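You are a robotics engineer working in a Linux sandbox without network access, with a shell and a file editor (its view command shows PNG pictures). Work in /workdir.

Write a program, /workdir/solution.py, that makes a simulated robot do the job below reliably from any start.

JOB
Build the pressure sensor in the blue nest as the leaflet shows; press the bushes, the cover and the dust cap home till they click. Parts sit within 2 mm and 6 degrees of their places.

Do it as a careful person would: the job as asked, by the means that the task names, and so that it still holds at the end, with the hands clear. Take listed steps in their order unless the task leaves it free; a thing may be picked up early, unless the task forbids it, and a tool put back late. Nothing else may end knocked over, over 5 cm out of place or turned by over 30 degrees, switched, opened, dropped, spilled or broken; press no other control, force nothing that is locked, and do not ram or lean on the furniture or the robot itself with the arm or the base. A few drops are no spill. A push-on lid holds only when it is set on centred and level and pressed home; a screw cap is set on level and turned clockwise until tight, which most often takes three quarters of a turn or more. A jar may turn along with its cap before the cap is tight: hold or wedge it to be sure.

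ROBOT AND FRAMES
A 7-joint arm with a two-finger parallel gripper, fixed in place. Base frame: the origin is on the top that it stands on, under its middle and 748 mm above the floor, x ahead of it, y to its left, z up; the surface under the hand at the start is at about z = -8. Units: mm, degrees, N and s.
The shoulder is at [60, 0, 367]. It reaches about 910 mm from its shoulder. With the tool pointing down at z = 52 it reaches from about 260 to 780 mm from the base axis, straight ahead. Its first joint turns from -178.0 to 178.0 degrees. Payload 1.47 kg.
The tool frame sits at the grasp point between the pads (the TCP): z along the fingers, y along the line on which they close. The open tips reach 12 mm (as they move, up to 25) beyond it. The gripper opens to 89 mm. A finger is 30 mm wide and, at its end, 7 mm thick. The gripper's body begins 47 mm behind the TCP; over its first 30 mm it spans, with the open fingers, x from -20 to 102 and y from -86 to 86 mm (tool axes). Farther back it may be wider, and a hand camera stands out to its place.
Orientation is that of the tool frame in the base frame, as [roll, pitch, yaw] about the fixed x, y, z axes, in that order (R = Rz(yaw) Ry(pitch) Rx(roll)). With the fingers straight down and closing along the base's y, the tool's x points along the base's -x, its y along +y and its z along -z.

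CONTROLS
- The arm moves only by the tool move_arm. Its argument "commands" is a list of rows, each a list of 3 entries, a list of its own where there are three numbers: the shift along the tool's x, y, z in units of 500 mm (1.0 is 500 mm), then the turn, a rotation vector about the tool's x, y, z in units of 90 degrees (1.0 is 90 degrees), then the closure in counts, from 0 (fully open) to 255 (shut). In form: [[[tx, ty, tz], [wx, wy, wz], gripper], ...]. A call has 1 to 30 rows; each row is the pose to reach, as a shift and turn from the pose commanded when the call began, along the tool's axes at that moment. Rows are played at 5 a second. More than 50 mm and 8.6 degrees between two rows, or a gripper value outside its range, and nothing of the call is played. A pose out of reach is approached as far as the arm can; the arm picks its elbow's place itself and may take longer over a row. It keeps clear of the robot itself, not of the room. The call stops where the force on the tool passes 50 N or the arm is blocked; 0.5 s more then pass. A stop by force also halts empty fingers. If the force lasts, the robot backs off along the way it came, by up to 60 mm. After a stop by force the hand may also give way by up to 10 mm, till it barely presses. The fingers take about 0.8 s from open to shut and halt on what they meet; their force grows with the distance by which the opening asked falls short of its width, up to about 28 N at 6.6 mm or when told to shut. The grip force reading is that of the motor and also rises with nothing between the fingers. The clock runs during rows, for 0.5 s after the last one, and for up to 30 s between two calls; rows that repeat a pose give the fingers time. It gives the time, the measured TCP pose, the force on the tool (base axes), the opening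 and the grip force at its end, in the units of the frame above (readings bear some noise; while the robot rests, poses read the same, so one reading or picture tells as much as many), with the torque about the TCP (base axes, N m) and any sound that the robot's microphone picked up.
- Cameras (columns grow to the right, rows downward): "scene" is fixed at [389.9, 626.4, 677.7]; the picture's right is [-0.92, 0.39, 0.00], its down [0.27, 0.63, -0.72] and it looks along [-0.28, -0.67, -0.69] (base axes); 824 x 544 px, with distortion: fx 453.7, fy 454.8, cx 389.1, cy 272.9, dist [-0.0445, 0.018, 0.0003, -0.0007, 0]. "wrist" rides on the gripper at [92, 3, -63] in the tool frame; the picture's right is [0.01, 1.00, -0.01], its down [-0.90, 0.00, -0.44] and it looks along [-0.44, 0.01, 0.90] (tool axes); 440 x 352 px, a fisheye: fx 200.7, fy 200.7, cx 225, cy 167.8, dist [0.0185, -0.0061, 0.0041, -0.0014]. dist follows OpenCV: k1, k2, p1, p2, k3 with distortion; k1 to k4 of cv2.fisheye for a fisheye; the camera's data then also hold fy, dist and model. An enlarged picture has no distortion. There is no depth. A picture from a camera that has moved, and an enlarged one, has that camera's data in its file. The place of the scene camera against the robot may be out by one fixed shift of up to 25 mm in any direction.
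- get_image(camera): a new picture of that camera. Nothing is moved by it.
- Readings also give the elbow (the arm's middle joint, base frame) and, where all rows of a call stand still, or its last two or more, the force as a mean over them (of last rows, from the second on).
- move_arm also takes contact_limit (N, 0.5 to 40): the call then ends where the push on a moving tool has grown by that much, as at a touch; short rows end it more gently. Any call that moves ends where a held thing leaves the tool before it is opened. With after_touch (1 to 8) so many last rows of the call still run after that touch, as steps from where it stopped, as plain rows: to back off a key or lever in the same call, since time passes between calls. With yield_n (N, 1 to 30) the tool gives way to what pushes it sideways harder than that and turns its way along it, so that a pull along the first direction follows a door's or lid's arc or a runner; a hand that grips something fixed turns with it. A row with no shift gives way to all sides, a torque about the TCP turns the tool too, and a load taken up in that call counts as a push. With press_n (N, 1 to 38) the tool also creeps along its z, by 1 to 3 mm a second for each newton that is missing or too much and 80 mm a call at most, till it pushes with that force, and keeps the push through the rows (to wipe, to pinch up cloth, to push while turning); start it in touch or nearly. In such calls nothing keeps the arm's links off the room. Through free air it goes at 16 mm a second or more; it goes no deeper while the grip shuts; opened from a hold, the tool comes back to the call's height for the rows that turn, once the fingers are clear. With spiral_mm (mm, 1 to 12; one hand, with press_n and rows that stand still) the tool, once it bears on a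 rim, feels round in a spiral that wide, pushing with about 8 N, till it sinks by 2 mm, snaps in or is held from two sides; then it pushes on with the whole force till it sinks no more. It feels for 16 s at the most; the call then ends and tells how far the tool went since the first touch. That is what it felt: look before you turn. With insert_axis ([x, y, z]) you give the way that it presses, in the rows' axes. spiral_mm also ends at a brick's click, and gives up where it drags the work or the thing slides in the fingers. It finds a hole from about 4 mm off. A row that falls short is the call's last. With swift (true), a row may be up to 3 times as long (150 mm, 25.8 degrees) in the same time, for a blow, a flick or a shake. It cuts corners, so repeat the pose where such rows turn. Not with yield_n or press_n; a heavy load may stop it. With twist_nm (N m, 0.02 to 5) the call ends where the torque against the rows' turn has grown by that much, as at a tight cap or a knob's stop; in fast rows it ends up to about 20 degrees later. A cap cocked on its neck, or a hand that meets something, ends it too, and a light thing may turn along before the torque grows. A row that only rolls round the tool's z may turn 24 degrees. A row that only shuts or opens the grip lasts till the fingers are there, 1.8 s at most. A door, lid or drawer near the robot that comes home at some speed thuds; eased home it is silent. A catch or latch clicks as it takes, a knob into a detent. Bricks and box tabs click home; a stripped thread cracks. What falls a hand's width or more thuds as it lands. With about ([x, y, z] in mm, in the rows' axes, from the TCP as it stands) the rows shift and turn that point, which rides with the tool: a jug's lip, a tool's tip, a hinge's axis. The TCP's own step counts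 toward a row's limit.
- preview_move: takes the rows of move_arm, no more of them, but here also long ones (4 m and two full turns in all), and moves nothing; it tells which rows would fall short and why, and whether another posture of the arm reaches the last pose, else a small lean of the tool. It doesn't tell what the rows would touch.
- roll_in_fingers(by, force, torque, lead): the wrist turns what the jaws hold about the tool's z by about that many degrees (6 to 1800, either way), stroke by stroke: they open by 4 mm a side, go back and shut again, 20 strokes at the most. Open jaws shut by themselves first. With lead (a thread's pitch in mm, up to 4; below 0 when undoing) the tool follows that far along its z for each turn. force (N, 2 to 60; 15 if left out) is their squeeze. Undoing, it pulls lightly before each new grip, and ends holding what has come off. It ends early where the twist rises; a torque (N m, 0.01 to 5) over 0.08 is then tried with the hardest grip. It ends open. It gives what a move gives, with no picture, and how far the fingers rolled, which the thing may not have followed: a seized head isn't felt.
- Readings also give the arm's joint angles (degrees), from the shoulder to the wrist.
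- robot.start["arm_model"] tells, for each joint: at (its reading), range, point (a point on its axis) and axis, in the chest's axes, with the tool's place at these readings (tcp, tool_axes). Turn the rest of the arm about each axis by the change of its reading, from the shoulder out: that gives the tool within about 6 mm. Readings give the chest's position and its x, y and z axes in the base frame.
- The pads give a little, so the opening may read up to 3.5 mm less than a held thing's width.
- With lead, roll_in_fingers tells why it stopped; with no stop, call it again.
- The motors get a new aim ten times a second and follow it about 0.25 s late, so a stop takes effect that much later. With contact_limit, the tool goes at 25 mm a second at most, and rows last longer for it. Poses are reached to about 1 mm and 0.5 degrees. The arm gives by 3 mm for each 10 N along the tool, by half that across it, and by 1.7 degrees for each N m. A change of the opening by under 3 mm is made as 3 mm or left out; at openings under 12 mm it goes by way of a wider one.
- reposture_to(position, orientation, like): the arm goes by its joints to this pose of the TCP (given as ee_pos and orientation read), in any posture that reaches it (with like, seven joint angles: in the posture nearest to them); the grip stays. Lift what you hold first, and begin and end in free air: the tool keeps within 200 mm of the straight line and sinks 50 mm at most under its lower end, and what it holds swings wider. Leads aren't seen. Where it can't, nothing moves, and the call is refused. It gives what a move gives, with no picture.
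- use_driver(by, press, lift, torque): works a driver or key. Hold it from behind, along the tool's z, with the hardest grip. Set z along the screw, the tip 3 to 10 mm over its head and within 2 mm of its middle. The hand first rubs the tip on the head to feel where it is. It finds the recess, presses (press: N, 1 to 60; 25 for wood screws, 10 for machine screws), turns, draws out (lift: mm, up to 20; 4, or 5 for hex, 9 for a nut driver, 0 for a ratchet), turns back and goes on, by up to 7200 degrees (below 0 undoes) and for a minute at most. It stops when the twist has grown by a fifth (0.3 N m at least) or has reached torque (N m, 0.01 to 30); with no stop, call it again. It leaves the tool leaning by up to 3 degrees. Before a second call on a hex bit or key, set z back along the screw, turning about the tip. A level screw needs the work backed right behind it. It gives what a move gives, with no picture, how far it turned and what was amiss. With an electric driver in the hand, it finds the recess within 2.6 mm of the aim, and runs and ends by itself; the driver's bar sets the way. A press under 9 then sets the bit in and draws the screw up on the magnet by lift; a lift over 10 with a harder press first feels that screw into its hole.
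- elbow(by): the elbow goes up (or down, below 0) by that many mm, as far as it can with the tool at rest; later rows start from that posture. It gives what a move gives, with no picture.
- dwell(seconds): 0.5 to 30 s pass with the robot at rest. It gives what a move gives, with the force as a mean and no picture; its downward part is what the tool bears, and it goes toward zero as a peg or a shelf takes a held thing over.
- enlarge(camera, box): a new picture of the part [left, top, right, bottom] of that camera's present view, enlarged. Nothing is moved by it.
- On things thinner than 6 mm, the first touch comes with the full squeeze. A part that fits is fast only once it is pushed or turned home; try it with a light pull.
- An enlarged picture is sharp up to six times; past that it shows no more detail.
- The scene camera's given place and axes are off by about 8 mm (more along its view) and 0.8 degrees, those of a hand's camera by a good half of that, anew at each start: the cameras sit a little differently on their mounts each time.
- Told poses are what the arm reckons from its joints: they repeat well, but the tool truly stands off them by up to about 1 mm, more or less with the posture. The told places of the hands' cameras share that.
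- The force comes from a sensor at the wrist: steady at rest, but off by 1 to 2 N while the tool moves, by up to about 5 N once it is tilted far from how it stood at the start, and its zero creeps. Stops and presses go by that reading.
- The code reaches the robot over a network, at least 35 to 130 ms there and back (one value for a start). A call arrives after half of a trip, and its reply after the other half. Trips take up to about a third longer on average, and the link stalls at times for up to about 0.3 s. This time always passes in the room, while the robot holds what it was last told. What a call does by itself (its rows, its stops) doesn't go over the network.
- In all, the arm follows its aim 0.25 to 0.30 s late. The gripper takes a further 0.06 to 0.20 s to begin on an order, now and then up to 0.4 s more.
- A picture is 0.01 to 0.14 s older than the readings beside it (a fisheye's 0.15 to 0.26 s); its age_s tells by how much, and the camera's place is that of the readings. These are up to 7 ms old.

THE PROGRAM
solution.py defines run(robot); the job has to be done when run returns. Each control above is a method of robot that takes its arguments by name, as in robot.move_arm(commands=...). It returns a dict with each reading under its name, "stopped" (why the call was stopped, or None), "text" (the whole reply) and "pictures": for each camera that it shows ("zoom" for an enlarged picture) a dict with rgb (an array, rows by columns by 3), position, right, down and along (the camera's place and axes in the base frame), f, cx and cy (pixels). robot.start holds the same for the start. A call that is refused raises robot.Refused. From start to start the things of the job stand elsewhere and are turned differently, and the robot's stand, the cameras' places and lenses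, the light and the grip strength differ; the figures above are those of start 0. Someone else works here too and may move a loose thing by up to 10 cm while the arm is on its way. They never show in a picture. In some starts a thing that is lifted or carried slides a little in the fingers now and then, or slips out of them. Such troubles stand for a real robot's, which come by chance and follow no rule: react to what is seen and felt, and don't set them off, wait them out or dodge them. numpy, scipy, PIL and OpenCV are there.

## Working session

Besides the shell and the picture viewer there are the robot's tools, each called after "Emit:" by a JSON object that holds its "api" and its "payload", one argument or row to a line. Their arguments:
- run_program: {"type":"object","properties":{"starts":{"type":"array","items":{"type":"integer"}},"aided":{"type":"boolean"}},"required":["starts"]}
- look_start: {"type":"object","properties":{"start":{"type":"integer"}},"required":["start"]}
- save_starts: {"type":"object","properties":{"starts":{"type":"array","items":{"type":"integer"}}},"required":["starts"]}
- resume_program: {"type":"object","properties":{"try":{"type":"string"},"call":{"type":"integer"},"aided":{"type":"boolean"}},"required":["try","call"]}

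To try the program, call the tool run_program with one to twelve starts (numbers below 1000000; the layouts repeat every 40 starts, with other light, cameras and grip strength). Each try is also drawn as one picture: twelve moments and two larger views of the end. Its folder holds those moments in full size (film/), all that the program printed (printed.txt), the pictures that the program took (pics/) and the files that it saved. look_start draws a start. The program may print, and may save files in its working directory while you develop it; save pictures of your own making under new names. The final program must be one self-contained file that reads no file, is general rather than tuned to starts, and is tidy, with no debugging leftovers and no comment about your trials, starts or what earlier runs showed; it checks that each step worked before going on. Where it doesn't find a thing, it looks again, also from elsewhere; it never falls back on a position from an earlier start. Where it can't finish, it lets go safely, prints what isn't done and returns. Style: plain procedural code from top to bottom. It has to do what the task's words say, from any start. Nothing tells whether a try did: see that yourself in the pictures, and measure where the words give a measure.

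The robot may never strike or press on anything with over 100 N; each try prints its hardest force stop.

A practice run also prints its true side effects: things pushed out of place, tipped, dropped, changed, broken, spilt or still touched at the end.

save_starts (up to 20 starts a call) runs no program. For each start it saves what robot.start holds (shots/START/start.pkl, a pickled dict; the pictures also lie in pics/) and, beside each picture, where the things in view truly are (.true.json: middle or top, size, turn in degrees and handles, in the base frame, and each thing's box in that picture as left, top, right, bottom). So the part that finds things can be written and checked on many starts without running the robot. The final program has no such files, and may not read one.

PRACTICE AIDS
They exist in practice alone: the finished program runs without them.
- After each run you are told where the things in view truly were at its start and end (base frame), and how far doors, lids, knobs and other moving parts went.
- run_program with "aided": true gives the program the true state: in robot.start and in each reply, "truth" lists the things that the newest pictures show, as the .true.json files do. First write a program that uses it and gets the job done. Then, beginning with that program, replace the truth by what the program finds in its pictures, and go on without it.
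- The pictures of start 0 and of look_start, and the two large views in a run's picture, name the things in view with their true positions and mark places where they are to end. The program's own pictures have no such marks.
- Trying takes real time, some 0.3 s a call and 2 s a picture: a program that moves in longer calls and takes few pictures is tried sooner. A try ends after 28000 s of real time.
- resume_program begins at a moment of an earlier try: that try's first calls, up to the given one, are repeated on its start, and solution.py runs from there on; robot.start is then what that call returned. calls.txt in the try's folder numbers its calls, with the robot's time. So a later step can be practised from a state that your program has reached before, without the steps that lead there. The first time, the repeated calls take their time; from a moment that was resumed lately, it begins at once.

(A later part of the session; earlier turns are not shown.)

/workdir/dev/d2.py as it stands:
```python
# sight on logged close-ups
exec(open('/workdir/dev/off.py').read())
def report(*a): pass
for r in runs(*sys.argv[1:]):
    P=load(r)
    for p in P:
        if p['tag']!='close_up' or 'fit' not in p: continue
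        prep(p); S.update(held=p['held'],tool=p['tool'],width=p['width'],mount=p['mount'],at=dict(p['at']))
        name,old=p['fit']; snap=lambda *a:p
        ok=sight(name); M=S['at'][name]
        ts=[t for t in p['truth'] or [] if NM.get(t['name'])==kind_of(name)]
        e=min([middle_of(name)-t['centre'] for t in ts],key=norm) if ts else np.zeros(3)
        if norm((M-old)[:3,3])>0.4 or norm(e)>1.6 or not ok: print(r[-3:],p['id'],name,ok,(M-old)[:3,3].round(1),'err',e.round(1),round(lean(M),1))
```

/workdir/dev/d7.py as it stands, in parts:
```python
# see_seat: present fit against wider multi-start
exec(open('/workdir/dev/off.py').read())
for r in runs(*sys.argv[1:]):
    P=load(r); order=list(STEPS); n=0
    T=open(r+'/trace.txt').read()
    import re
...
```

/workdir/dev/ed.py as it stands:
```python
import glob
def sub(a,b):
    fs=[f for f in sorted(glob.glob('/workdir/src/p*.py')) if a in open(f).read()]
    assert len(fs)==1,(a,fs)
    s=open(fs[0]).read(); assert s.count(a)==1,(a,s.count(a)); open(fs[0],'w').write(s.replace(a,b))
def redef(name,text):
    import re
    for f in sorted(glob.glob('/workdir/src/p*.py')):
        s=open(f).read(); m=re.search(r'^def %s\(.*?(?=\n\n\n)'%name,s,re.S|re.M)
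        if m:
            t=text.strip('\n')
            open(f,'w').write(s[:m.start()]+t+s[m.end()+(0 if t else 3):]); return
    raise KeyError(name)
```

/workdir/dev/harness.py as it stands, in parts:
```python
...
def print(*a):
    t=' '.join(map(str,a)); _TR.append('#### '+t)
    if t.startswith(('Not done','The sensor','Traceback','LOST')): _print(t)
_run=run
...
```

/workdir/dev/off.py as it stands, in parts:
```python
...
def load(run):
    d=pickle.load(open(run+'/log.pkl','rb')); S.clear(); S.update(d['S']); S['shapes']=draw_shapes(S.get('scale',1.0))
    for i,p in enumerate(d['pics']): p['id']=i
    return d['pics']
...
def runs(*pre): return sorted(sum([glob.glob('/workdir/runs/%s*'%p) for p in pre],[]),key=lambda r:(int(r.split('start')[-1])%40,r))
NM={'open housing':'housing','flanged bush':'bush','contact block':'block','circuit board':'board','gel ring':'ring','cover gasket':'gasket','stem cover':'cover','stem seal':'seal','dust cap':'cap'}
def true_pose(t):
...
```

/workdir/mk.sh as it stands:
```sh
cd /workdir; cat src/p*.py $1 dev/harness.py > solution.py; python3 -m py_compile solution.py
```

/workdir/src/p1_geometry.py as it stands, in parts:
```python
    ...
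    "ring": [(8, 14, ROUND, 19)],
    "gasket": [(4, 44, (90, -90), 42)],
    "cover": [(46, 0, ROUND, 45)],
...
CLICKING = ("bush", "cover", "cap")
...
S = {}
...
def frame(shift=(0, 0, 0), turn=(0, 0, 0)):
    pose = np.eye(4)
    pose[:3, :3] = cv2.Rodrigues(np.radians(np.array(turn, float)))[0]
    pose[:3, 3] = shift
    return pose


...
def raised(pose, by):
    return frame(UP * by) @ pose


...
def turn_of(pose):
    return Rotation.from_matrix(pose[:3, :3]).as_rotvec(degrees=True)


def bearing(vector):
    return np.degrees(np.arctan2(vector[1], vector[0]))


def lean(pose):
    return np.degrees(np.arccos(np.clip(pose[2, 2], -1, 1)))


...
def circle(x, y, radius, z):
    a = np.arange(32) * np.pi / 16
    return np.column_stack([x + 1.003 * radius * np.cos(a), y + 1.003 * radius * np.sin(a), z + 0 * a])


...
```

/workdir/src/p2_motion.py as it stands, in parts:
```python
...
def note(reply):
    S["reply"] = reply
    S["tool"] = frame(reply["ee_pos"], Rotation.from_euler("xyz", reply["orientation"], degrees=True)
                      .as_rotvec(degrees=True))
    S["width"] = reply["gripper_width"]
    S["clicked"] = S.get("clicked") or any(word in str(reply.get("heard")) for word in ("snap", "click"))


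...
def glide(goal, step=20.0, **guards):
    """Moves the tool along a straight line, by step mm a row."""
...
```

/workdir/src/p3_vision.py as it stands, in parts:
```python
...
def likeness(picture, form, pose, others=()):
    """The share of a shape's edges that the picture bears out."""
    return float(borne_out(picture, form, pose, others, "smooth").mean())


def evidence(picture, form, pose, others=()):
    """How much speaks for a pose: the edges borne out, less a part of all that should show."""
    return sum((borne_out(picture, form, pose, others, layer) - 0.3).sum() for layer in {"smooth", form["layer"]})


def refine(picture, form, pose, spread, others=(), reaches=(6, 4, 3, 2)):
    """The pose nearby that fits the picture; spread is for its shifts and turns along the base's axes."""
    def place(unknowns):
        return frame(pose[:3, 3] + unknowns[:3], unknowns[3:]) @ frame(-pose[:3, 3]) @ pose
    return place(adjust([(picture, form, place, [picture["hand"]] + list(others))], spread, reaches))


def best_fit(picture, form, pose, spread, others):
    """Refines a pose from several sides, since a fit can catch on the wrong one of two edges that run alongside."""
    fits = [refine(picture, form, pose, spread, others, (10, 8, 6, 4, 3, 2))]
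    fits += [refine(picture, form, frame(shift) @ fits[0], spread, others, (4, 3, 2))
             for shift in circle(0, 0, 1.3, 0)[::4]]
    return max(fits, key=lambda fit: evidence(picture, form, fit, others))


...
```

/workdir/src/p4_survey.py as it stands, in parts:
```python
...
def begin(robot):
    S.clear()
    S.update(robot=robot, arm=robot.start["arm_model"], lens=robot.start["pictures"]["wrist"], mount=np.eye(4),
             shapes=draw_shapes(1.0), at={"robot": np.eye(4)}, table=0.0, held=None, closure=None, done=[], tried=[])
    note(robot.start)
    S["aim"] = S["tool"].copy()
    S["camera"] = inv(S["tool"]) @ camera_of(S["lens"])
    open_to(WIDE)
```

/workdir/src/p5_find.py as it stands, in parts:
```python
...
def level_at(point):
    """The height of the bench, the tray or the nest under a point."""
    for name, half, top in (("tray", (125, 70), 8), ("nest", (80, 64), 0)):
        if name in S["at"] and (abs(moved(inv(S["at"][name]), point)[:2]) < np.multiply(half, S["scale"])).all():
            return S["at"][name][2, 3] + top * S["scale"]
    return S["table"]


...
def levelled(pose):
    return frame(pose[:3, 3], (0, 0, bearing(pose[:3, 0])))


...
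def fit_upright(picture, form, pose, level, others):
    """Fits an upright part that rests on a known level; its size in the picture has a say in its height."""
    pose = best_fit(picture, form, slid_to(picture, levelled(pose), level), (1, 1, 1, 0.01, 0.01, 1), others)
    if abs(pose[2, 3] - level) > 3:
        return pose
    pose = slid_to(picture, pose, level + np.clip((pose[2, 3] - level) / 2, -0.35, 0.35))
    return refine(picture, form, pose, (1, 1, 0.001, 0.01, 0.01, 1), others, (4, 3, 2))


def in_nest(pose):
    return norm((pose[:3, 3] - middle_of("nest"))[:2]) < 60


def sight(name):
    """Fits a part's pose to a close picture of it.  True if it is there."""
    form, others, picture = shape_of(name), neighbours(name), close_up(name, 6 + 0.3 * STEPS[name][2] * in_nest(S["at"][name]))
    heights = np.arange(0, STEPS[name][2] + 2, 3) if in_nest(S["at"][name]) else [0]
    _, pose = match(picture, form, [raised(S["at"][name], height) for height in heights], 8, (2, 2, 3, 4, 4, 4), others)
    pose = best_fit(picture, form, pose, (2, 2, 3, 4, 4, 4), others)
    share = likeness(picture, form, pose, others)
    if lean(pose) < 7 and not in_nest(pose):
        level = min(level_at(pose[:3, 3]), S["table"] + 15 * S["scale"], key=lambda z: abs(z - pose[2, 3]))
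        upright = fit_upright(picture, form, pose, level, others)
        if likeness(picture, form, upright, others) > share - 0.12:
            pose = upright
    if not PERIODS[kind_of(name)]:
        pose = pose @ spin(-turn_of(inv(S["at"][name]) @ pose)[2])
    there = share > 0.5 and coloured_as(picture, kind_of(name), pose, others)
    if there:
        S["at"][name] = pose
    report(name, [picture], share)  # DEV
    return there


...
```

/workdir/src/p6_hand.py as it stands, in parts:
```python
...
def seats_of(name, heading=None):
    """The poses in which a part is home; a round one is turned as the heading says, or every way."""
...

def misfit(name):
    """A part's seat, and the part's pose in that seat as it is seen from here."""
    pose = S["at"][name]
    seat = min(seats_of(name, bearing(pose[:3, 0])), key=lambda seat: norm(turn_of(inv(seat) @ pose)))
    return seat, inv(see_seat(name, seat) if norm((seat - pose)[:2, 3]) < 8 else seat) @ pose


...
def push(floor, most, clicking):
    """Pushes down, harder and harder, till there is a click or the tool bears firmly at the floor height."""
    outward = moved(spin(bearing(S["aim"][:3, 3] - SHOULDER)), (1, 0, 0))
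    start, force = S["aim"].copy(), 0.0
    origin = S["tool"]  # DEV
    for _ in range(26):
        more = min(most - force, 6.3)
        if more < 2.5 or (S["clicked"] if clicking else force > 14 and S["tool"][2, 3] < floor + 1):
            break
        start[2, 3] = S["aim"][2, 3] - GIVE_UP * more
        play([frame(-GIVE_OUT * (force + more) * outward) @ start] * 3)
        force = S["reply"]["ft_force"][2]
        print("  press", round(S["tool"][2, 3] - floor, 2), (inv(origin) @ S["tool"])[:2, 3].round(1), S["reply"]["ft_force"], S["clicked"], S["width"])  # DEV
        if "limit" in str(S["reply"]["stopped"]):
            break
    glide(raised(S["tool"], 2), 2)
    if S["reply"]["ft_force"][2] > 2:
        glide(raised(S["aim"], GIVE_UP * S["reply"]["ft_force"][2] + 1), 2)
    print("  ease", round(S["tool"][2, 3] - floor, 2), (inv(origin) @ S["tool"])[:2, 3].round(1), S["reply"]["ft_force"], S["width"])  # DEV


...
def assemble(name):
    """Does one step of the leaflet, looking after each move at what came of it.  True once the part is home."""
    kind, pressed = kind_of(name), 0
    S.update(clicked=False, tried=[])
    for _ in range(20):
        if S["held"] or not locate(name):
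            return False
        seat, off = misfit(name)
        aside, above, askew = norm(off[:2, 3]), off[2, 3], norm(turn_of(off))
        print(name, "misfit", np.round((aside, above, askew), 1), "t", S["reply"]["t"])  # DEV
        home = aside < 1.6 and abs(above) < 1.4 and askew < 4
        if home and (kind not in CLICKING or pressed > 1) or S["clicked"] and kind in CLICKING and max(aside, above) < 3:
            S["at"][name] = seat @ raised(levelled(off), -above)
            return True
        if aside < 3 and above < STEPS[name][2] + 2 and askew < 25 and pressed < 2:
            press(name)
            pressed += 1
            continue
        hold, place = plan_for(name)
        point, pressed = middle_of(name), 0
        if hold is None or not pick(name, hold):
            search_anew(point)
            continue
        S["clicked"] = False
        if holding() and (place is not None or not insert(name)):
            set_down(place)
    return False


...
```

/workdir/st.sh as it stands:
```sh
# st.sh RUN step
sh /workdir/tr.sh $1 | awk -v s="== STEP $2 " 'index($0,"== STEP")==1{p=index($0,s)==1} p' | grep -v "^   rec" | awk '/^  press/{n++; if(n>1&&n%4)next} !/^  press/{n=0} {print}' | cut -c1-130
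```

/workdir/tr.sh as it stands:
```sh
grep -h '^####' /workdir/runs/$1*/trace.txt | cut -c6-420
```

View /workdir/view/s.png

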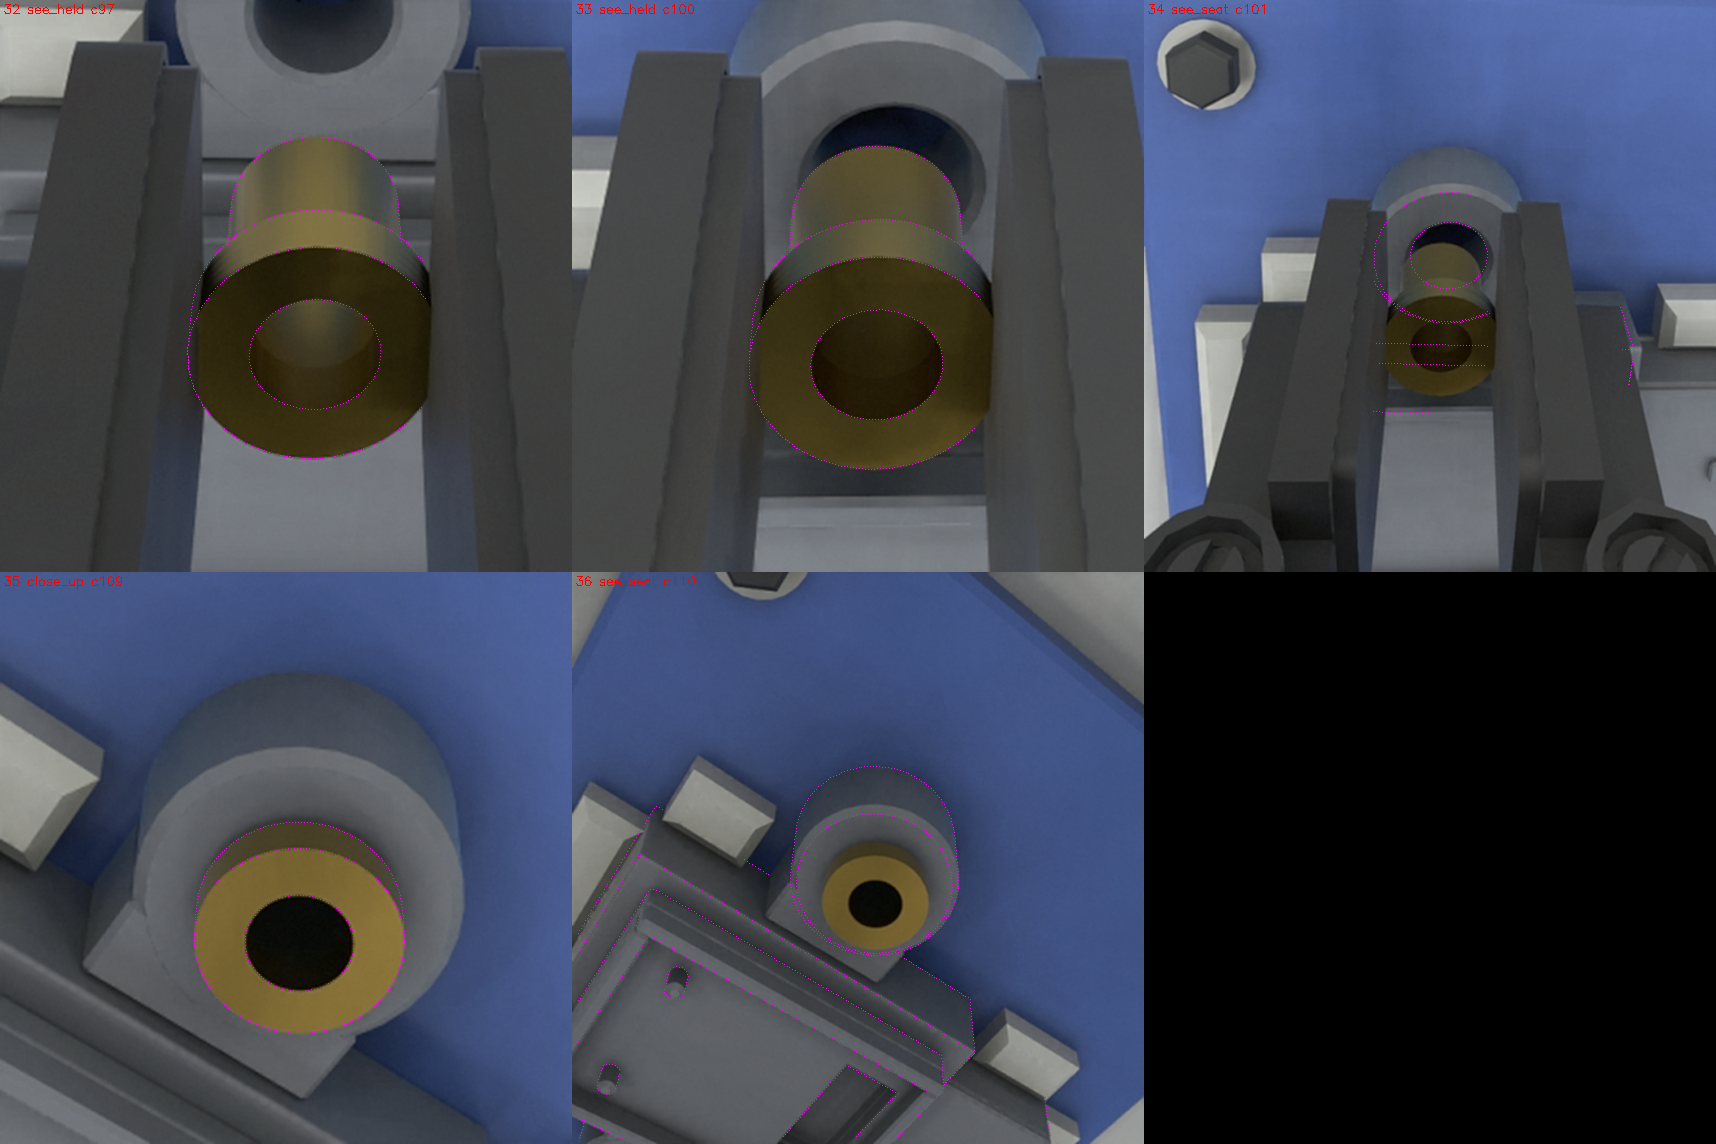

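```bash
cd /workdir && cp -r src /tmp/src_041 && python3 - <<'EOF'
exec(open('dev/ed.py').read())
sub('"gasket": [(4, 44, (90, -90), 42)],','"gasket": [(4, 45.3, (90, -90), 42)],')
sub('''    fits += [refine(picture, form, frame(shift) @ fits[0], spread, others, (4, 3, 2))
             for shift in circle(0, 0, 1.3, 0)[::4]]''','''    fits += [refine(picture, form, frame(shift) @ start, spread, others, (4, 3, 2))
             for start in (pose, fits[0]) for shift in circle(0, 0, 1.3, 0)[::4]]''')
sub('''    if abs(pose[2, 3] - level) > 3:
        return pose
''','')
sub('''    share = likeness(picture, form, pose, others)
    if lean(pose) < 7 and not in_nest(pose):
        level = min(level_at(pose[:3, 3]), S["table"] + 15 * S["scale"], key=lambda z: abs(z - pose[2, 3]))
        upright = fit_upright(picture, form, pose, level, others)
        if likeness(picture, form, upright, others) > share - 0.12:
            pose = upright
''','''    share = likeness(picture, form, pose, others)
    level = min(level_at(pose[:3, 3]), S["table"] + 15 * S["scale"], key=lambda z: abs(z - pose[2, 3]))
    if S["seated"] and in_nest(pose):
        # Fewer of its edges show once it is home, so that pose needs less evidence.
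        seat = nearest_seat(name, pose)
        home = fit_upright(picture, form, seat, seat[2, 3], others)
        if evidence(picture, form, home, others) > 0.75 * evidence(picture, form, pose, others):
            pose = home
    elif lean(pose) < 7 and abs(pose[2, 3] - level) < 5 and not in_nest(pose):
        upright = fit_upright(picture, form, pose, level, others)
        if likeness(picture, form, upright, others) > share - 0.12:
            pose = upright
''')
sub('''def misfit(name):
    """A part's seat, and the part's pose in that seat as it is seen from here."""
    pose = S["at"][name]
    seat = min(seats_of(name, bearing(pose[:3, 0])), key=lambda seat: norm(turn_of(inv(seat) @ pose)))
''','''def nearest_seat(name, pose):
    return min(seats_of(name, bearing(pose[:3, 0])), key=lambda seat: norm(turn_of(inv(seat) @ pose)))


def misfit(name):
    """A part's seat, and the part's pose in that seat as it is seen from here."""
    pose = S["at"][name]
    seat = nearest_seat(name, pose)
''')
sub('''            break
    glide(raised(S["tool"], 2), 2)''','''            break
    if not clicking:
        S["seated"] = abs(S["tool"][2, 3] - floor + 0.5) < 1.5
    glide(raised(S["tool"], 2), 2)''')
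sub('''        if home and (kind not in CLICKING or pressed > 1) or S["clicked"] and kind in CLICKING and max(aside, above) < 3:
''','''        sure = S["seated"] or pressed > 1 or not pressed and kind not in CLICKING
        if home and sure or S["seated"] and kind in CLICKING and max(aside, above) < 3:
''')
sub('done=[], tried=[])','done=[], tried=[],\n             seated=False)')
sub('''S["clicked"] = S.get("clicked") or any(''','''S["seated"] = S["seated"] or any(''')
EOF
sed -i 's/S\["clicked"\]/S["seated"]/g; s/clicked=False/seated=False/' src/p*.py; grep -n "clicked\|seated" src/p*.py
cat > dev/d8.py <<'EOF'
# things that moved while not being handled
exec(open('/workdir/dev/off.py').read())
import re
for r in runs(*sys.argv[1:]):
    try: P=load(r); T=open(r+'/trace.txt').read()
    except Exception: continue
    steps=[(int(c),n) for n,c in re.findall(r'== STEP (.*) call (\d+)',T)]
    last={}
    for p in P:
        cur=([n for c,n in steps if c<=p['call']] or ['survey'])[-1]
        for t in p['truth'] or []:
            k=t['name']
            if k=='flanged bush' or 'centre' not in t: continue
            if k in last and norm(np.subtract(t['centre'],last[k]))>8 and NM.get(k)!=cur: print(r[-12:],cur,p['id'],k,last[k],t['centre'])
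            last[k]=t['centre']
EOF
python3 dev/d8.py 01 028 029 032 041 | head -40
```

```text
src/p2_motion.py:45:    S["seated"] = S["seated"] or any(word in str(reply.get("heard")) for word in ("snap", "click"))
src/p4_survey.py:125:             seated=False)
src/p5_find.py:202:    if S["seated"] and in_nest(pose):
src/p6_hand.py:306:        if more < 2.5 or (S["seated"] if clicking else force > 14 and S["tool"][2, 3] < floor + 1):
src/p6_hand.py:311:        print("  press", round(S["tool"][2, 3] - floor, 2), (inv(origin) @ S["tool"])[:2, 3].round(1), S["reply"]["ft_force"], S["seated"], S["width"])  # DEV
src/p6_hand.py:315:        S["seated"] = abs(S["tool"][2, 3] - floor + 0.5) < 1.5
src/p6_hand.py:359:    S.update(seated=False, tried=[])
src/p6_hand.py:367:        sure = S["seated"] or pressed > 1 or not pressed and kind not in CLICKING
src/p6_hand.py:368:        if home and sure or S["seated"] and kind in CLICKING and max(aside, above) < 3:
src/p6_hand.py:380:        S["seated"] = False
/016_start40 survey 26 open housing [117.0, 282.0, 5.0] [291.0, 218.0, 54.0]
/016_start40 survey 27 open housing [291.0, 218.0, 54.0] [290.0, 218.0, 30.0]
/016_start40 survey 29 open housing [290.0, 218.0, 30.0] [291.0, 219.0, 18.0]
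/018_start40 bush 1 31 open housing [290.0, 219.0, 31.0] [291.0, 219.0, 18.0]
/018_start40 bush 1 45 open housing [291.0, 218.0, 18.0] [290.0, 219.0, 58.0]
/018_start40 bush 1 46 open housing [290.0, 219.0, 58.0] [291.0, 219.0, 35.0]
/018_start40 bush 1 48 open housing [291.0, 219.0, 35.0] [291.0, 219.0, 18.0]
/018_start40 bush 1 52 open housing [291.0, 219.0, 18.0] [290.0, 218.0, 59.0]
/018_start40 bush 1 53 open housing [290.0, 218.0, 59.0] [291.0, 219.0, 35.0]
/018_start40 bush 1 55 open housing [291.0, 219.0, 35.0] [291.0, 219.0, 18.0]
/018_start40 bush 1 59 open housing [291.0, 219.0, 18.0] [291.0, 218.0, 58.0]
/018_start40 bush 1 60 open housing [291.0, 218.0, 58.0] [291.0, 219.0, 35.0]
/018_start40 bush 1 62 open housing [291.0, 219.0, 35.0] [291.0, 218.0, 18.0]
/018_start49 bush 1 28 open housing [318.0, -6.0, 25.0] [319.0, -6.0, 14.0]
/018_start49 board 57 contact block [314.0, -9.0, 34.0] [314.0, -9.0, 23.0]
/018_start49 ring 63 circuit board [329.0, 7.0, 38.0] [330.0, 7.0, 28.0]
/018_start49 gasket 69 gel ring [330.0, 8.0, 43.0] [330.0, 8.0, 26.0]
```

```bash
cd /workdir && python3 - <<'EOF'
exec(open('dev/ed.py').read())
sub('''            S["at"][name] = seat @ raised(levelled(off), -above)
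''','''            if kind in CLICKING and not S["seated"]:
                print("The " + name + " looks home and bore the full push, but no click was heard.")
            S["at"][name] = seat @ raised(levelled(off), -above)
''')
EOF
sed -i "s/t.startswith(('Not done','The sensor'/t.startswith(('Not done','The '/" dev/harness.py; sed -i "s/S.update(d\['S'\]);/S.update(d['S']); S['seated']=False;/" dev/off.py; sh mk.sh; python3 dev/d2.py 041_start91 041_start97
```

```text
t91 43 bush 2 True [-0. -0. -0.] err [-0.8 -1.4  0.2] 0.0
t91 80 gasket True [0. 0. 0.] err [-0.9 -1.4  0.6] 0.0
t91 104 seal True [0. 0. 0.] err [-0.3 -1.5 -0.8] 0.7
t97 44 bush 2 True [0. 0. 0.] err [1.6 0.  0.1] 0.4
t97 48 block True [0. 0. 0.] err [ 1.  -0.8  1.4] 0.0
t97 49 block True [0. 0. 0.] err [ 1.4 -0.9  1.4] 0.0
t97 53 block True [0. 0. 0.] err [ 1.3 -0.2  1.4] 0.4
t97 55 board True [0. 0. 0.] err [ 1.5 -0.6  1.2] 0.0
t97 56 board True [0. 0. 0.] err [ 1.5 -0.8  1.3] 0.0
t97 60 board True [0. 0. 0.] err [1.2 0.5 1.8] 0.6
t97 71 gasket True [-0.  0. -0.] err [ 1.4 -0.1  0.8] 0.0
t97 105 cap True [0. 0. 0.] err [ 1.8 -0.5  1.2] 0.5
t97 107 cap True [0. 0. 0.] err [1.5 0.1 1.1] 0.4
```

Emit:
{"api": "run_program", "payload": {
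  "starts": [101,102,103,104,107,108,109,110],
  "aided": true
}}

```text
start 101: the program ran to its end; ended at 707 s after 471 calls; force stops 0; side effects: none; picture: runs/042_start101/film.png
truly, at the start (base frame, mm): open housing middle [474.0, 44.0, 12.0], turned -118.0 degrees; contact block middle [390.0, -317.0, 9.0], turned 112.0 degrees; circuit board middle [552.0, -73.0, 7.0], turned 127.0 degrees; gel ring middle [609.0, -356.0, 19.0], turned -40.0 degrees; cover gasket middle [721.0, -349.0, 17.0], turned 137.0 degrees; stem seal middle [651.0, -391.0, 17.0], turned -51.0 degrees; stem cover middle [225.0, 22.0, 24.0], turned 87.0 degrees; flanged bush middle [418.0, -423.0, 8.0], turned -98.0 degrees; flanged bush middle [594.0, -36.0, 8.0], turned -6.0 degrees; dust cap middle [687.0, -199.0, 8.0], turned -152.0 degrees; leaflet middle [783.0, 7.0, 132.0], turned -56.0 degrees
truly, at the end (base frame, mm): open housing middle [446.0, -135.0, 25.0], turned -51.0 degrees; cover gasket middle [457.0, -127.0, 31.0], turned 129.0 degrees; stem seal middle [457.0, -127.0, 60.0], turned -42.0 degrees; stem cover middle [457.0, -127.0, 58.0], turned 129.0 degrees; flanged bush middle [484.0, -160.0, 22.0], turned -108.0 degrees; flanged bush middle [430.0, -93.0, 22.0], turned -62.0 degrees; dust cap middle [457.0, -127.0, 77.0], turned -160.0 degrees; kitting board middle [637.0, -321.0, 9.0], turned -40.0 degrees; leaflet middle [783.0, 7.0, 132.0], turned -56.0 degrees
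The sensor is built.
real 893 cpu 113

start 102: the program ran to its end; ended at 720 s after 516 calls; force stops 1, the hardest at 50 N; side effects: none; picture: runs/042_start102/film.png
truly, at the start (base frame, mm): open housing middle [350.0, 91.0, 4.0], turned 126.0 degrees; contact block middle [441.0, -108.0, 0.0], turned -5.0 degrees; circuit board middle [118.0, -336.0, -1.0], turned -81.0 degrees; gel ring middle [299.0, -383.0, 10.0], turned -105.0 degrees; cover gasket middle [349.0, -481.0, 8.0], turned 72.0 degrees; stem seal middle [287.0, -431.0, 8.0], turned -100.0 degrees; stem cover middle [437.0, 290.0, 14.0], turned -3.0 degrees; flanged bush middle [381.0, -131.0, 0.0], turned 21.0 degrees; flanged bush middle [292.0, -597.0, 0.0], turned -11.0 degrees; dust cap middle [351.0, -432.0, 7.0], turned -122.0 degrees; leaflet middle [601.0, -196.0, 124.0], turned -85.0 degrees; kitting board middle [341.0, -391.0, 0.0], turned -105.0 degrees
truly, at the end (base frame, mm): open housing middle [258.0, -102.0, 16.0], turned -88.0 degrees; cover gasket middle [271.0, -102.0, 21.0], turned 92.0 degrees; stem seal middle [271.0, -102.0, 48.0], turned -73.0 degrees; stem cover middle [271.0, -102.0, 47.0], turned -88.0 degrees; flanged bush middle [273.0, -142.0, 13.0], turned -50.0 degrees; flanged bush middle [270.0, -62.0, 13.0], turned -21.0 degrees; dust cap middle [271.0, -102.0, 65.0], turned -16.0 degrees; leaflet middle [601.0, -196.0, 124.0], turned -85.0 degrees; kitting board middle [341.0, -391.0, 0.0], turned -104.0 degrees
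LOST bush 1 0.0 [ 380. -131.   42.]
The sensor is built.
real 882 cpu 116

start 103: the program ran to its end; ended at 823 s after 561 calls; force stops 0; side effects: none; picture: runs/042_start103/film.png
truly, at the start (base frame, mm): open housing middle [549.0, -229.0, 6.0], turned -162.0 degrees; contact block middle [-52.0, -289.0, 2.0], turned 124.0 degrees; circuit board middle [312.0, -370.0, 1.0], turned -134.0 degrees; gel ring middle [116.0, -282.0, 12.0], turned 172.0 degrees; cover gasket middle [34.0, -337.0, 10.0], turned -166.0 degrees; stem seal middle [69.0, -276.0, 10.0], turned 6.0 degrees; stem cover middle [657.0, -383.0, 16.0], turned 141.0 degrees; flanged bush middle [414.0, -94.0, 2.0], turned -29.0 degrees; flanged bush middle [343.0, -103.0, 2.0], turned -76.0 degrees; dust cap middle [210.0, -113.0, 1.0], turned 179.0 degrees
truly, at the end (base frame, mm): open housing middle [381.0, -245.0, 17.0], turned 175.0 degrees; cover gasket middle [380.0, -257.0, 22.0], turned -5.0 degrees; stem seal middle [381.0, -257.0, 48.0], turned 61.0 degrees; stem cover middle [380.0, -257.0, 46.0], turned 175.0 degrees; flanged bush middle [418.0, -260.0, 14.0], turned -33.0 degrees; flanged bush middle [342.0, -254.0, 14.0], turned -67.0 degrees; dust cap middle [380.0, -257.0, 63.0], turned 173.0 degrees; kitting board middle [114.0, -322.0, 2.0], turned 172.0 degrees; leaflet middle [346.0, -622.0, 126.0], turned 177.0 degrees
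LOST ring 10.8 [ 329. -286.   65.]
LOST gasket 0.0 [  43. -341.   58.]
The sensor is built.
real 999 cpu 143

start 104: the program ran to its end; ended at 627 s after 465 calls; force stops 0; side effects: none; picture: runs/042_start104/film.png
truly, at the start (base frame, mm): open housing middle [298.0, 129.0, 9.0], turned -50.0 degrees; contact block middle [320.0, -168.0, 5.0], turned 136.0 degrees; circuit board middle [464.0, -85.0, 12.0], turned -82.0 degrees; gel ring middle [520.0, -198.0, 16.0], turned -56.0 degrees; cover gasket middle [628.0, -219.0, 13.0], turned 132.0 degrees; stem seal middle [550.0, -241.0, 13.0], turned -77.0 degrees; stem cover middle [203.0, 274.0, 20.0], turned -157.0 degrees; flanged bush middle [533.0, -316.0, 4.0], turned 137.0 degrees; flanged bush middle [633.0, -123.0, 4.0], turned 140.0 degrees; dust cap middle [569.0, 38.0, 4.0], turned 52.0 degrees; kitting board middle [556.0, -171.0, 5.0], turned -56.0 degrees
truly, at the end (base frame, mm): open housing middle [372.0, -12.0, 21.0], turned -43.0 degrees; cover gasket middle [381.0, -2.0, 27.0], turned 137.0 degrees; stem seal middle [382.0, -2.0, 56.0], turned -46.0 degrees; stem cover middle [381.0, -2.0, 54.0], turned 137.0 degrees; flanged bush middle [412.0, -31.0, 18.0], turned 125.0 degrees; flanged bush middle [351.0, 27.0, 18.0], turned 115.0 degrees; dust cap middle [381.0, -2.0, 73.0], turned 53.0 degrees; kitting board middle [556.0, -171.0, 5.0], turned -56.0 degrees; leaflet middle [653.0, 203.0, 128.0], turned -49.0 degrees
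The sensor is built.
real 771 cpu 101

start 107: the program ran to its end; ended at 909 s after 633 calls; force stops 0; side effects: none; picture: runs/042_start107/film.png
truly, at the start (base frame, mm): open housing middle [300.0, -109.0, 10.0], turned -103.0 degrees; contact block middle [394.0, -294.0, 6.0], turned 75.0 degrees; circuit board middle [359.0, -355.0, 4.0], turned -174.0 degrees; gel ring middle [181.0, -512.0, 17.0], turned -107.0 degrees; cover gasket middle [232.0, -616.0, 15.0], turned 57.0 degrees; stem seal middle [166.0, -562.0, 15.0], turned -126.0 degrees; stem cover middle [284.0, 104.0, 21.0], turned 149.0 degrees; flanged bush middle [149.0, -227.0, 6.0], turned 78.0 degrees; flanged bush middle [371.0, -417.0, 6.0], turned 134.0 degrees; dust cap middle [36.0, -341.0, 5.0], turned 122.0 degrees; leaflet middle [582.0, -345.0, 129.0], turned -103.0 degrees; kitting board middle [224.0, -523.0, 6.0], turned -107.0 degrees
truly, at the end (base frame, mm): open housing middle [238.0, -252.0, 22.0], turned -93.0 degrees; cover gasket middle [252.0, -252.0, 28.0], turned 87.0 degrees; stem seal middle [252.0, -253.0, 57.0], turned -98.0 degrees; stem cover middle [252.0, -253.0, 55.0], turned 87.0 degrees; flanged bush middle [254.0, -211.0, 19.0], turned 70.0 degrees; flanged bush middle [249.0, -294.0, 19.0], turned 102.0 degrees; dust cap middle [252.0, -253.0, 74.0], turned 164.0 degrees; kitting board middle [225.0, -525.0, 6.0], turned -106.0 degrees; leaflet middle [582.0, -345.0, 129.0], turned -103.0 degrees
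LOST block 0.0 [ 249. -258.   59.]
The sensor is built.
real 1098 cpu 182

start 108: the program ran to its end; ended at 642 s after 469 calls; force stops 0; side effects: none; picture: runs/042_start108/film.png
truly, at the start (base frame, mm): open housing middle [421.0, 16.0, 7.0], turned 36.0 degrees; contact block middle [709.0, -168.0, 4.0], turned -86.0 degrees; circuit board middle [409.0, -486.0, 2.0], turned 56.0 degrees; gel ring middle [490.0, -275.0, 14.0], turned -34.0 degrees; cover gasket middle [597.0, -255.0, 12.0], turned 148.0 degrees; stem seal middle [533.0, -303.0, 12.0], turned 138.0 degrees; stem cover middle [245.0, 74.0, 18.0], turned 5.0 degrees; flanged bush middle [289.0, -218.0, 3.0], turned 42.0 degrees; flanged bush middle [377.0, -223.0, 11.0], turned -126.0 degrees; dust cap middle [593.0, -143.0, 3.0], turned 10.0 degrees
truly, at the end (base frame, mm): open housing middle [348.0, -90.0, 19.0], turned -45.0 degrees; cover gasket middle [357.0, -81.0, 25.0], turned 135.0 degrees; stem seal middle [357.0, -81.0, 53.0], turned 153.0 degrees; stem cover middle [357.0, -81.0, 51.0], turned -45.0 degrees; flanged bush middle [328.0, -52.0, 16.0], turned 33.0 degrees; flanged bush middle [386.0, -110.0, 16.0], turned -154.0 degrees; dust cap middle [357.0, -81.0, 69.0], turned 10.0 degrees; kitting board middle [512.0, -238.0, 4.0], turned -34.0 degrees; leaflet middle [604.0, 145.0, 127.0], turned -49.0 degrees
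The sensor is built.
real 820 cpu 110

start 109: the program ran to its end; ended at 636 s after 463 calls; force stops 0; side effects: none; picture: runs/042_start109/film.png
truly, at the start (base frame, mm): open housing middle [313.0, 122.0, 12.0], turned -142.0 degrees; contact block middle [702.0, -173.0, 9.0], turned -2.0 degrees; circuit board middle [275.0, -270.0, 7.0], turned -106.0 degrees; gel ring middle [555.0, -260.0, 19.0], turned 178.0 degrees; cover gasket middle [658.0, -251.0, 17.0], turned -64.0 degrees; stem seal middle [595.0, -289.0, 17.0], turned 133.0 degrees; stem cover middle [176.0, 260.0, 22.0], turned 20.0 degrees; flanged bush middle [165.0, -81.0, 8.0], turned 74.0 degrees; flanged bush middle [356.0, -161.0, 8.0], turned 145.0 degrees; dust cap middle [679.0, -111.0, 8.0], turned -100.0 degrees; leaflet middle [640.0, 199.0, 132.0], turned -43.0 degrees
truly, at the end (base frame, mm): open housing middle [372.0, -37.0, 24.0], turned -45.0 degrees; cover gasket middle [381.0, -28.0, 30.0], turned -45.0 degrees; stem seal middle [381.0, -28.0, 56.0], turned 164.0 degrees; stem cover middle [381.0, -28.0, 54.0], turned -45.0 degrees; flanged bush middle [353.0, 0.0, 21.0], turned 37.0 degrees; flanged bush middle [409.0, -56.0, 21.0], turned 124.0 degrees; dust cap middle [381.0, -28.0, 72.0], turned -86.0 degrees; kitting board middle [580.0, -225.0, 9.0], turned -37.0 degrees; leaflet middle [640.0, 199.0, 132.0], turned -43.0 degrees
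The sensor is built.
real 797 cpu 103

start 110: the program ran to its end; ended at 1786 s after 993 calls; force stops 0; side effects: none; picture: runs/042_start110/film.png
truly, at the start (base frame, mm): open housing middle [238.0, 378.0, 7.0], turned 73.0 degrees; contact block middle [342.0, 364.0, 4.0], turned 85.0 degrees; circuit board middle [528.0, 269.0, 10.0], turned -139.0 degrees; gel ring middle [651.0, 222.0, 13.0], turned 17.0 degrees; cover gasket middle [709.0, 310.0, 11.0], turned 33.0 degrees; stem seal middle [697.0, 236.0, 12.0], turned -147.0 degrees; stem cover middle [180.0, 284.0, 17.0], turned -166.0 degrees; flanged bush middle [399.0, 376.0, 3.0], turned -9.0 degrees; flanged bush middle [481.0, 51.0, 3.0], turned 102.0 degrees; dust cap middle [548.0, 426.0, 2.0], turned -175.0 degrees; leaflet middle [436.0, 587.0, 127.0], turned -3.0 degrees
truly, at the end (base frame, mm): open housing middle [360.0, 249.0, 19.0], turned -4.0 degrees; cover gasket middle [361.0, 261.0, 25.0], turned -4.0 degrees; stem seal middle [361.0, 262.0, 51.0], turned -121.0 degrees; stem cover middle [361.0, 262.0, 49.0], turned 176.0 degrees; flanged bush middle [321.0, 264.0, 16.0], turned -58.0 degrees; flanged bush middle [400.0, 259.0, 16.0], turned 105.0 degrees; dust cap middle [361.0, 262.0, 67.0], turned -162.0 degrees; leaflet middle [436.0, 587.0, 127.0], turned -3.0 degrees; kitting board middle [637.0, 261.0, 3.0], turned 17.0 degrees
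LOST block 0.0 [342. 363.  46.]
LOST gasket 0.0 [709. 309.  60.]
The sensor is built.
real 2206 cpu 726
```

```bash
cd /workdir; python3 dev/sum.py 042
```

```text
042_start101 L21 OK touch ['-2.42'] | cap:spiral1 TRUE block[ 0.7 -0.6  0.7]/0 seal[ 0.7 -0.2  0.8]/0
042_start102 L22 OK survey refused10 | touch ['-2.23'] | bush 1:at grip2,LOST1 | bush 2:spiral1,passed its limit1 | block:REFUSED2 | board:end[ 0.9 -1.1  0.8] TRUE ring[-0.4 -1.  -0.1]/0
042_start103 L23 OK survey refused10 | bush 2:at grip2 | block:spiral1 | ring:at grip2,LOST1 | gasket:at grip2,LOST1 TRUE ring[-0.5 -1.1 -0.5]/0 seal[-1.  -0.5  0.4]/0
042_start104 L24 OK touch ['-1.71'] TRUE block[-0.9  0.1  0.7]/0 ring[-0.  -1.1  0. ]/0
042_start107 L27 OK housing:spiral1 | block:at grip7,LOST1 | board:spiral1 | cap:spiral1 TRUE seal[0.3 0.4 1.4]/0
042_start108 L28 OK  TRUE ring[-0.7 -1.7  0.6]/0 seal[ 0.  -0.6  1.2]/0
042_start109 L29 OK  
042_start110 L30 OK block:at grip6,down7,LOST1,like0.24 | gasket:at grip2,LOST1 | cover:spiral1 
```

```bash
cd /workdir && sh st.sh 042_start110 block
```

```text
== STEP block call 172
  see [48] 0.95 lean 0.0 err [-0.1 -1.1 -0.8] tilt 0
block misfit [121.8 -24.9  88.8] t 235.7
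  see [49] 0.97 lean 0.0 err [ 0.3 -0.8 -0.7] tilt 0
  at grip [-0.3, -0.1, -0.1] 0.19 slant 0
  grip 10.0 9.9 [ 0.2 -0.3 -0.2]
   ! 186 [342.4, 363.2, 81.4] stopped in row 5: the held thing left the tool; the commanded pose is now the measured one None
LOST block 0.0 [342. 363.  46.]
  see [50] 0.16 lean 0.4 
  see [51] 0.19 lean 0.4 
  see [68] 0.76 lean 56.4 
  see [69] 0.25 lean 56.4 
  see [70] 0.5 lean 78.6 
block misfit [135.6   5.9  78.6] t 420.1
  see [71] 0.16 lean 78.6 
  see [85] 0.87 lean 93.6 
  see [86] 0.49 lean 93.6 
  see [87] 0.61 lean 90.5 
block misfit [131.5 -15.8  90.6] t 516.4
  see [88] 0.43 lean 90.5 
  see [102] 0.87 lean 94.1 
  see [103] 0.47 lean 94.1 
  see [104] 0.59 lean 92.2 
block misfit [132.2 -12.6  92.3] t 608.7
  see [105] 0.41 lean 92.2 
  see [119] 0.86 lean 93.6 
  see [120] 0.47 lean 93.6 
  see [121] 0.62 lean 89.7 
block misfit [131.7 -14.9  89.8] t 692.1
  see [122] 0.76 lean 100.2 
  at grip [-0.2, 0.0, -0.1] -0.5 slant 10
  grip 10.0 9.9 [0.1 0.4 0.4]
  held 123 [ 5.51  0.05 -5.09 -0.79 -5.8  -0.47] 0.56
  see [132] 0.8 lean 73.3 err [-3.7 -1.4  3.6] tilt 180
  see [133] 0.54 lean 81.1 err [-3.4 -1.5  0.7] tilt 180
block misfit [129.7 -15.7  82.6] t 776.5
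  see [134] 0.36 lean 81.1 err [-3.4 -1.5  0.7] tilt 180
  see [153] 0.82 lean 97.7 err [ 0.9 -0.2  1.5] tilt 180
  see [154] 0.24 lean 97.7 err [ 0.9 -0.2  1.5] tilt 180
  see [155] 0.61 lean 96.1 err [ 2.5 -0.1  3.3] tilt 180
block misfit [130.8 -10.7  96.4] t 902.9
  see [156] 0.48 lean 96.1 err [ 2.5 -0.1  3.3] tilt 180
  see [161] 0.61 lean 0.0 err [-2.7 -2.3 -0.2] tilt 180
  see [162] 0.54 lean 0.2 err [ 0.3 -1.2  1. ] tilt 180
block misfit [129.9 -23.1  13. ] t 942.0
  see [163] 0.56 lean 7.0 err [ 0.1 -1.7  1.5] tilt 180
  at grip [-0.2, 0.0, 0.0] 0.56 slant 7
  grip 10.0 9.9 [-0.3  0.1  0.2]
  held 164 [-0.04  0.64  0.13 -0.    0.33  1.5 ] 0.28
  held 165 [  1.76   0.38   2.92   0.03 -17.88  -0.71] 0.25
  seat 166 [-1.44  0.99  0.04] 0.1 0.78
  down (0, 0) [ 0.32 -0.14 -9.97] [ 0.1 -0.1  0.3] [0.0, 0.1, 0.6]
  held 167 [  0.67   0.45   3.46  -0.39 -13.72  -0.37] 0.29
  seat 168 [-1.19  1.63  0.08] 0.01 0.76
  down (0, 0) [  0.19  -1.09 -12.62] [ 0.1  0.  -0.1] [-0.4, 0.0, 0.1]
  held 169 [ 1.73  0.84 -0.21  0.34  0.48  2.09] 0.26
  seat 170 [-1.06  1.41 -0.03] 0.14 0.77
  down (1, 0) [ -0.41  -1.22 -12.31] [0.1 0.  0. ] [-0.4, -0.5, 0.1]
  held 171 [  0.9    0.48   3.27  -0.3  -13.18   0.33] 0.28
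  seat 172 [-0.21  1.2  -0.02] 0.1 0.78
  down (-1, 0) [ -0.54  -0.92 -12.02] [ 0.1  0.  -0. ] [-0.1, -0.1, -0.1]
  held 173 [ 1.81  0.79 -0.12 -0.23 -0.07  2.16] 0.29
  seat 174 [-0.15  1.26  0.04] 0.09 0.75
  down (0, 1) [ -0.75  -1.34 -12.18] [ 0.1  0.  -0. ] [-0.2, -0.2, 0.1]
  held 175 [  1.09   0.76   2.89   0.45 -12.73   1.42] 0.32
  seat 176 [-0.29  1.49 -0.04] 0.09 0.76
  down (0, -1) [ -0.23   0.2  -11.79] [ 0.1  0.  -0. ] [-0.2, -0.3, 0.1]
  held 177 [ 2.13  0.83 -0.33 -0.24  0.39  2.14] 0.24
  see [186] 0.76 lean 93.4 err [ 2.8 -0.9  1.2] tilt 180
  see [187] 0.37 lean 93.4 err [ 2.8 -0.9  1.2] tilt 180
  see [188] 0.6 lean 96.0 err [ 2.4 -1.2  0.9] tilt 180
block misfit [114.4 -13.1  97.8] t 1058.4
  see [189] 0.49 lean 96.0 err [ 2.4 -1.2  0.9] tilt 180
  see [198] 0.78 lean 93.3 err [ 2.5 -0.7  1.9] tilt 180
  see [199] 0.41 lean 93.3 err [ 2.5 -0.7  1.9] tilt 180
  see [200] 0.6 lean 94.8 err [ 2.2 -0.8  3. ] tilt 180
block misfit [113.9 -11.1  96.6] t 1116.6
  see [201] 0.49 lean 94.8 err [ 2.2 -0.8  3. ] tilt 180
  see [210] 0.75 lean 93.3 err [ 2.5 -0.8  1.1] tilt 180
  see [211] 0.37 lean 93.3 err [ 2.5 -0.8  1.1] tilt 180
  see [212] 0.61 lean 93.6 err [ 2.7 -0.5  3.8] tilt 180
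block misfit [113.7 -10.5  95.5] t 1176.2
  see [213] 0.39 lean 93.6 err [ 2.7 -0.5  3.8] tilt 180
  see [222] 0.79 lean 93.2 err [ 2.5 -1.   2.3] tilt 180
  see [223] 0.39 lean 93.2 err [ 2.5 -1.   2.3] tilt 180
  see [224] 0.61 lean 92.7 err [ 2.9 -0.4  5.3] tilt 180
block misfit [113.7  -9.2  94.6] t 1237.1
  see [225] 0.5 lean 88.2 err [ 3.7 -0.6  3. ] tilt 180
  at grip [-0.6, -0.4, 0.8] -0.36 slant 58
  grip 10.0 9.9 [0.  0.2 0.7]
  held 226 [ 30.67   0.32 -27.88   0.43   9.29  -0.32] 0.45
  see [228] 0.9 lean 90.3 err [0.3 0.1 2.8] tilt 90
  see [229] 0.93 lean 90.2 err [-0.2 -0.7  0.5] tilt 90
block misfit [142.5 -12.3  91.5] t 1283.7
  see [230] 0.95 lean 90.3 err [0.4 0.4 0.1] tilt 90
  at grip [-0.4, -0.6, 0.6] 0.3 slant 60
  grip 10.0 9.9 [ 0.6 -0.1  0.2]
  held 231 [-1.06  0.51  0.45  0.22 10.13 -1.01] 0.77
  see [233] 0.94 lean 0.1 err [-0.1 -0.  -0.3] tilt 0
  see [234] 0.98 lean 0.0 err [-0.2 -0.3 -0.6] tilt 0
block misfit [168.5 -24.7  28.9] t 1333.3
  see [235] 0.98 lean 0.0 err [-0.8 -0.3 -0.7] tilt 0
  at grip [-0.5, -0.4, 0.5] 0.07 slant 0
  grip 10.0 9.9 [-0.1 -0.  -0.2]
  held 236 [ 0.2   0.94  2.11  0.22 -0.12 -0.37] 0.8
  held 237 [ 0.01 -0.07  0.08  0.02  0.01 -0.02] 0.86
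  seat 238 [-0.47  1.78 -0.07] 0.09 0.76
  down (0, 0) [ 0.08  0.19 -3.2 ] [ 0.1 -0.1 -0.2] [-0.3, -0.6, 0.4]
  see [239] 0.97 lean 0.2 err [-0.4 -0.9 -1. ] tilt 0
  seat 240 [-0.57  0.98  0.19] 0.13 0.76
block misfit [0.4 0.  0.3] t 1366.7
```

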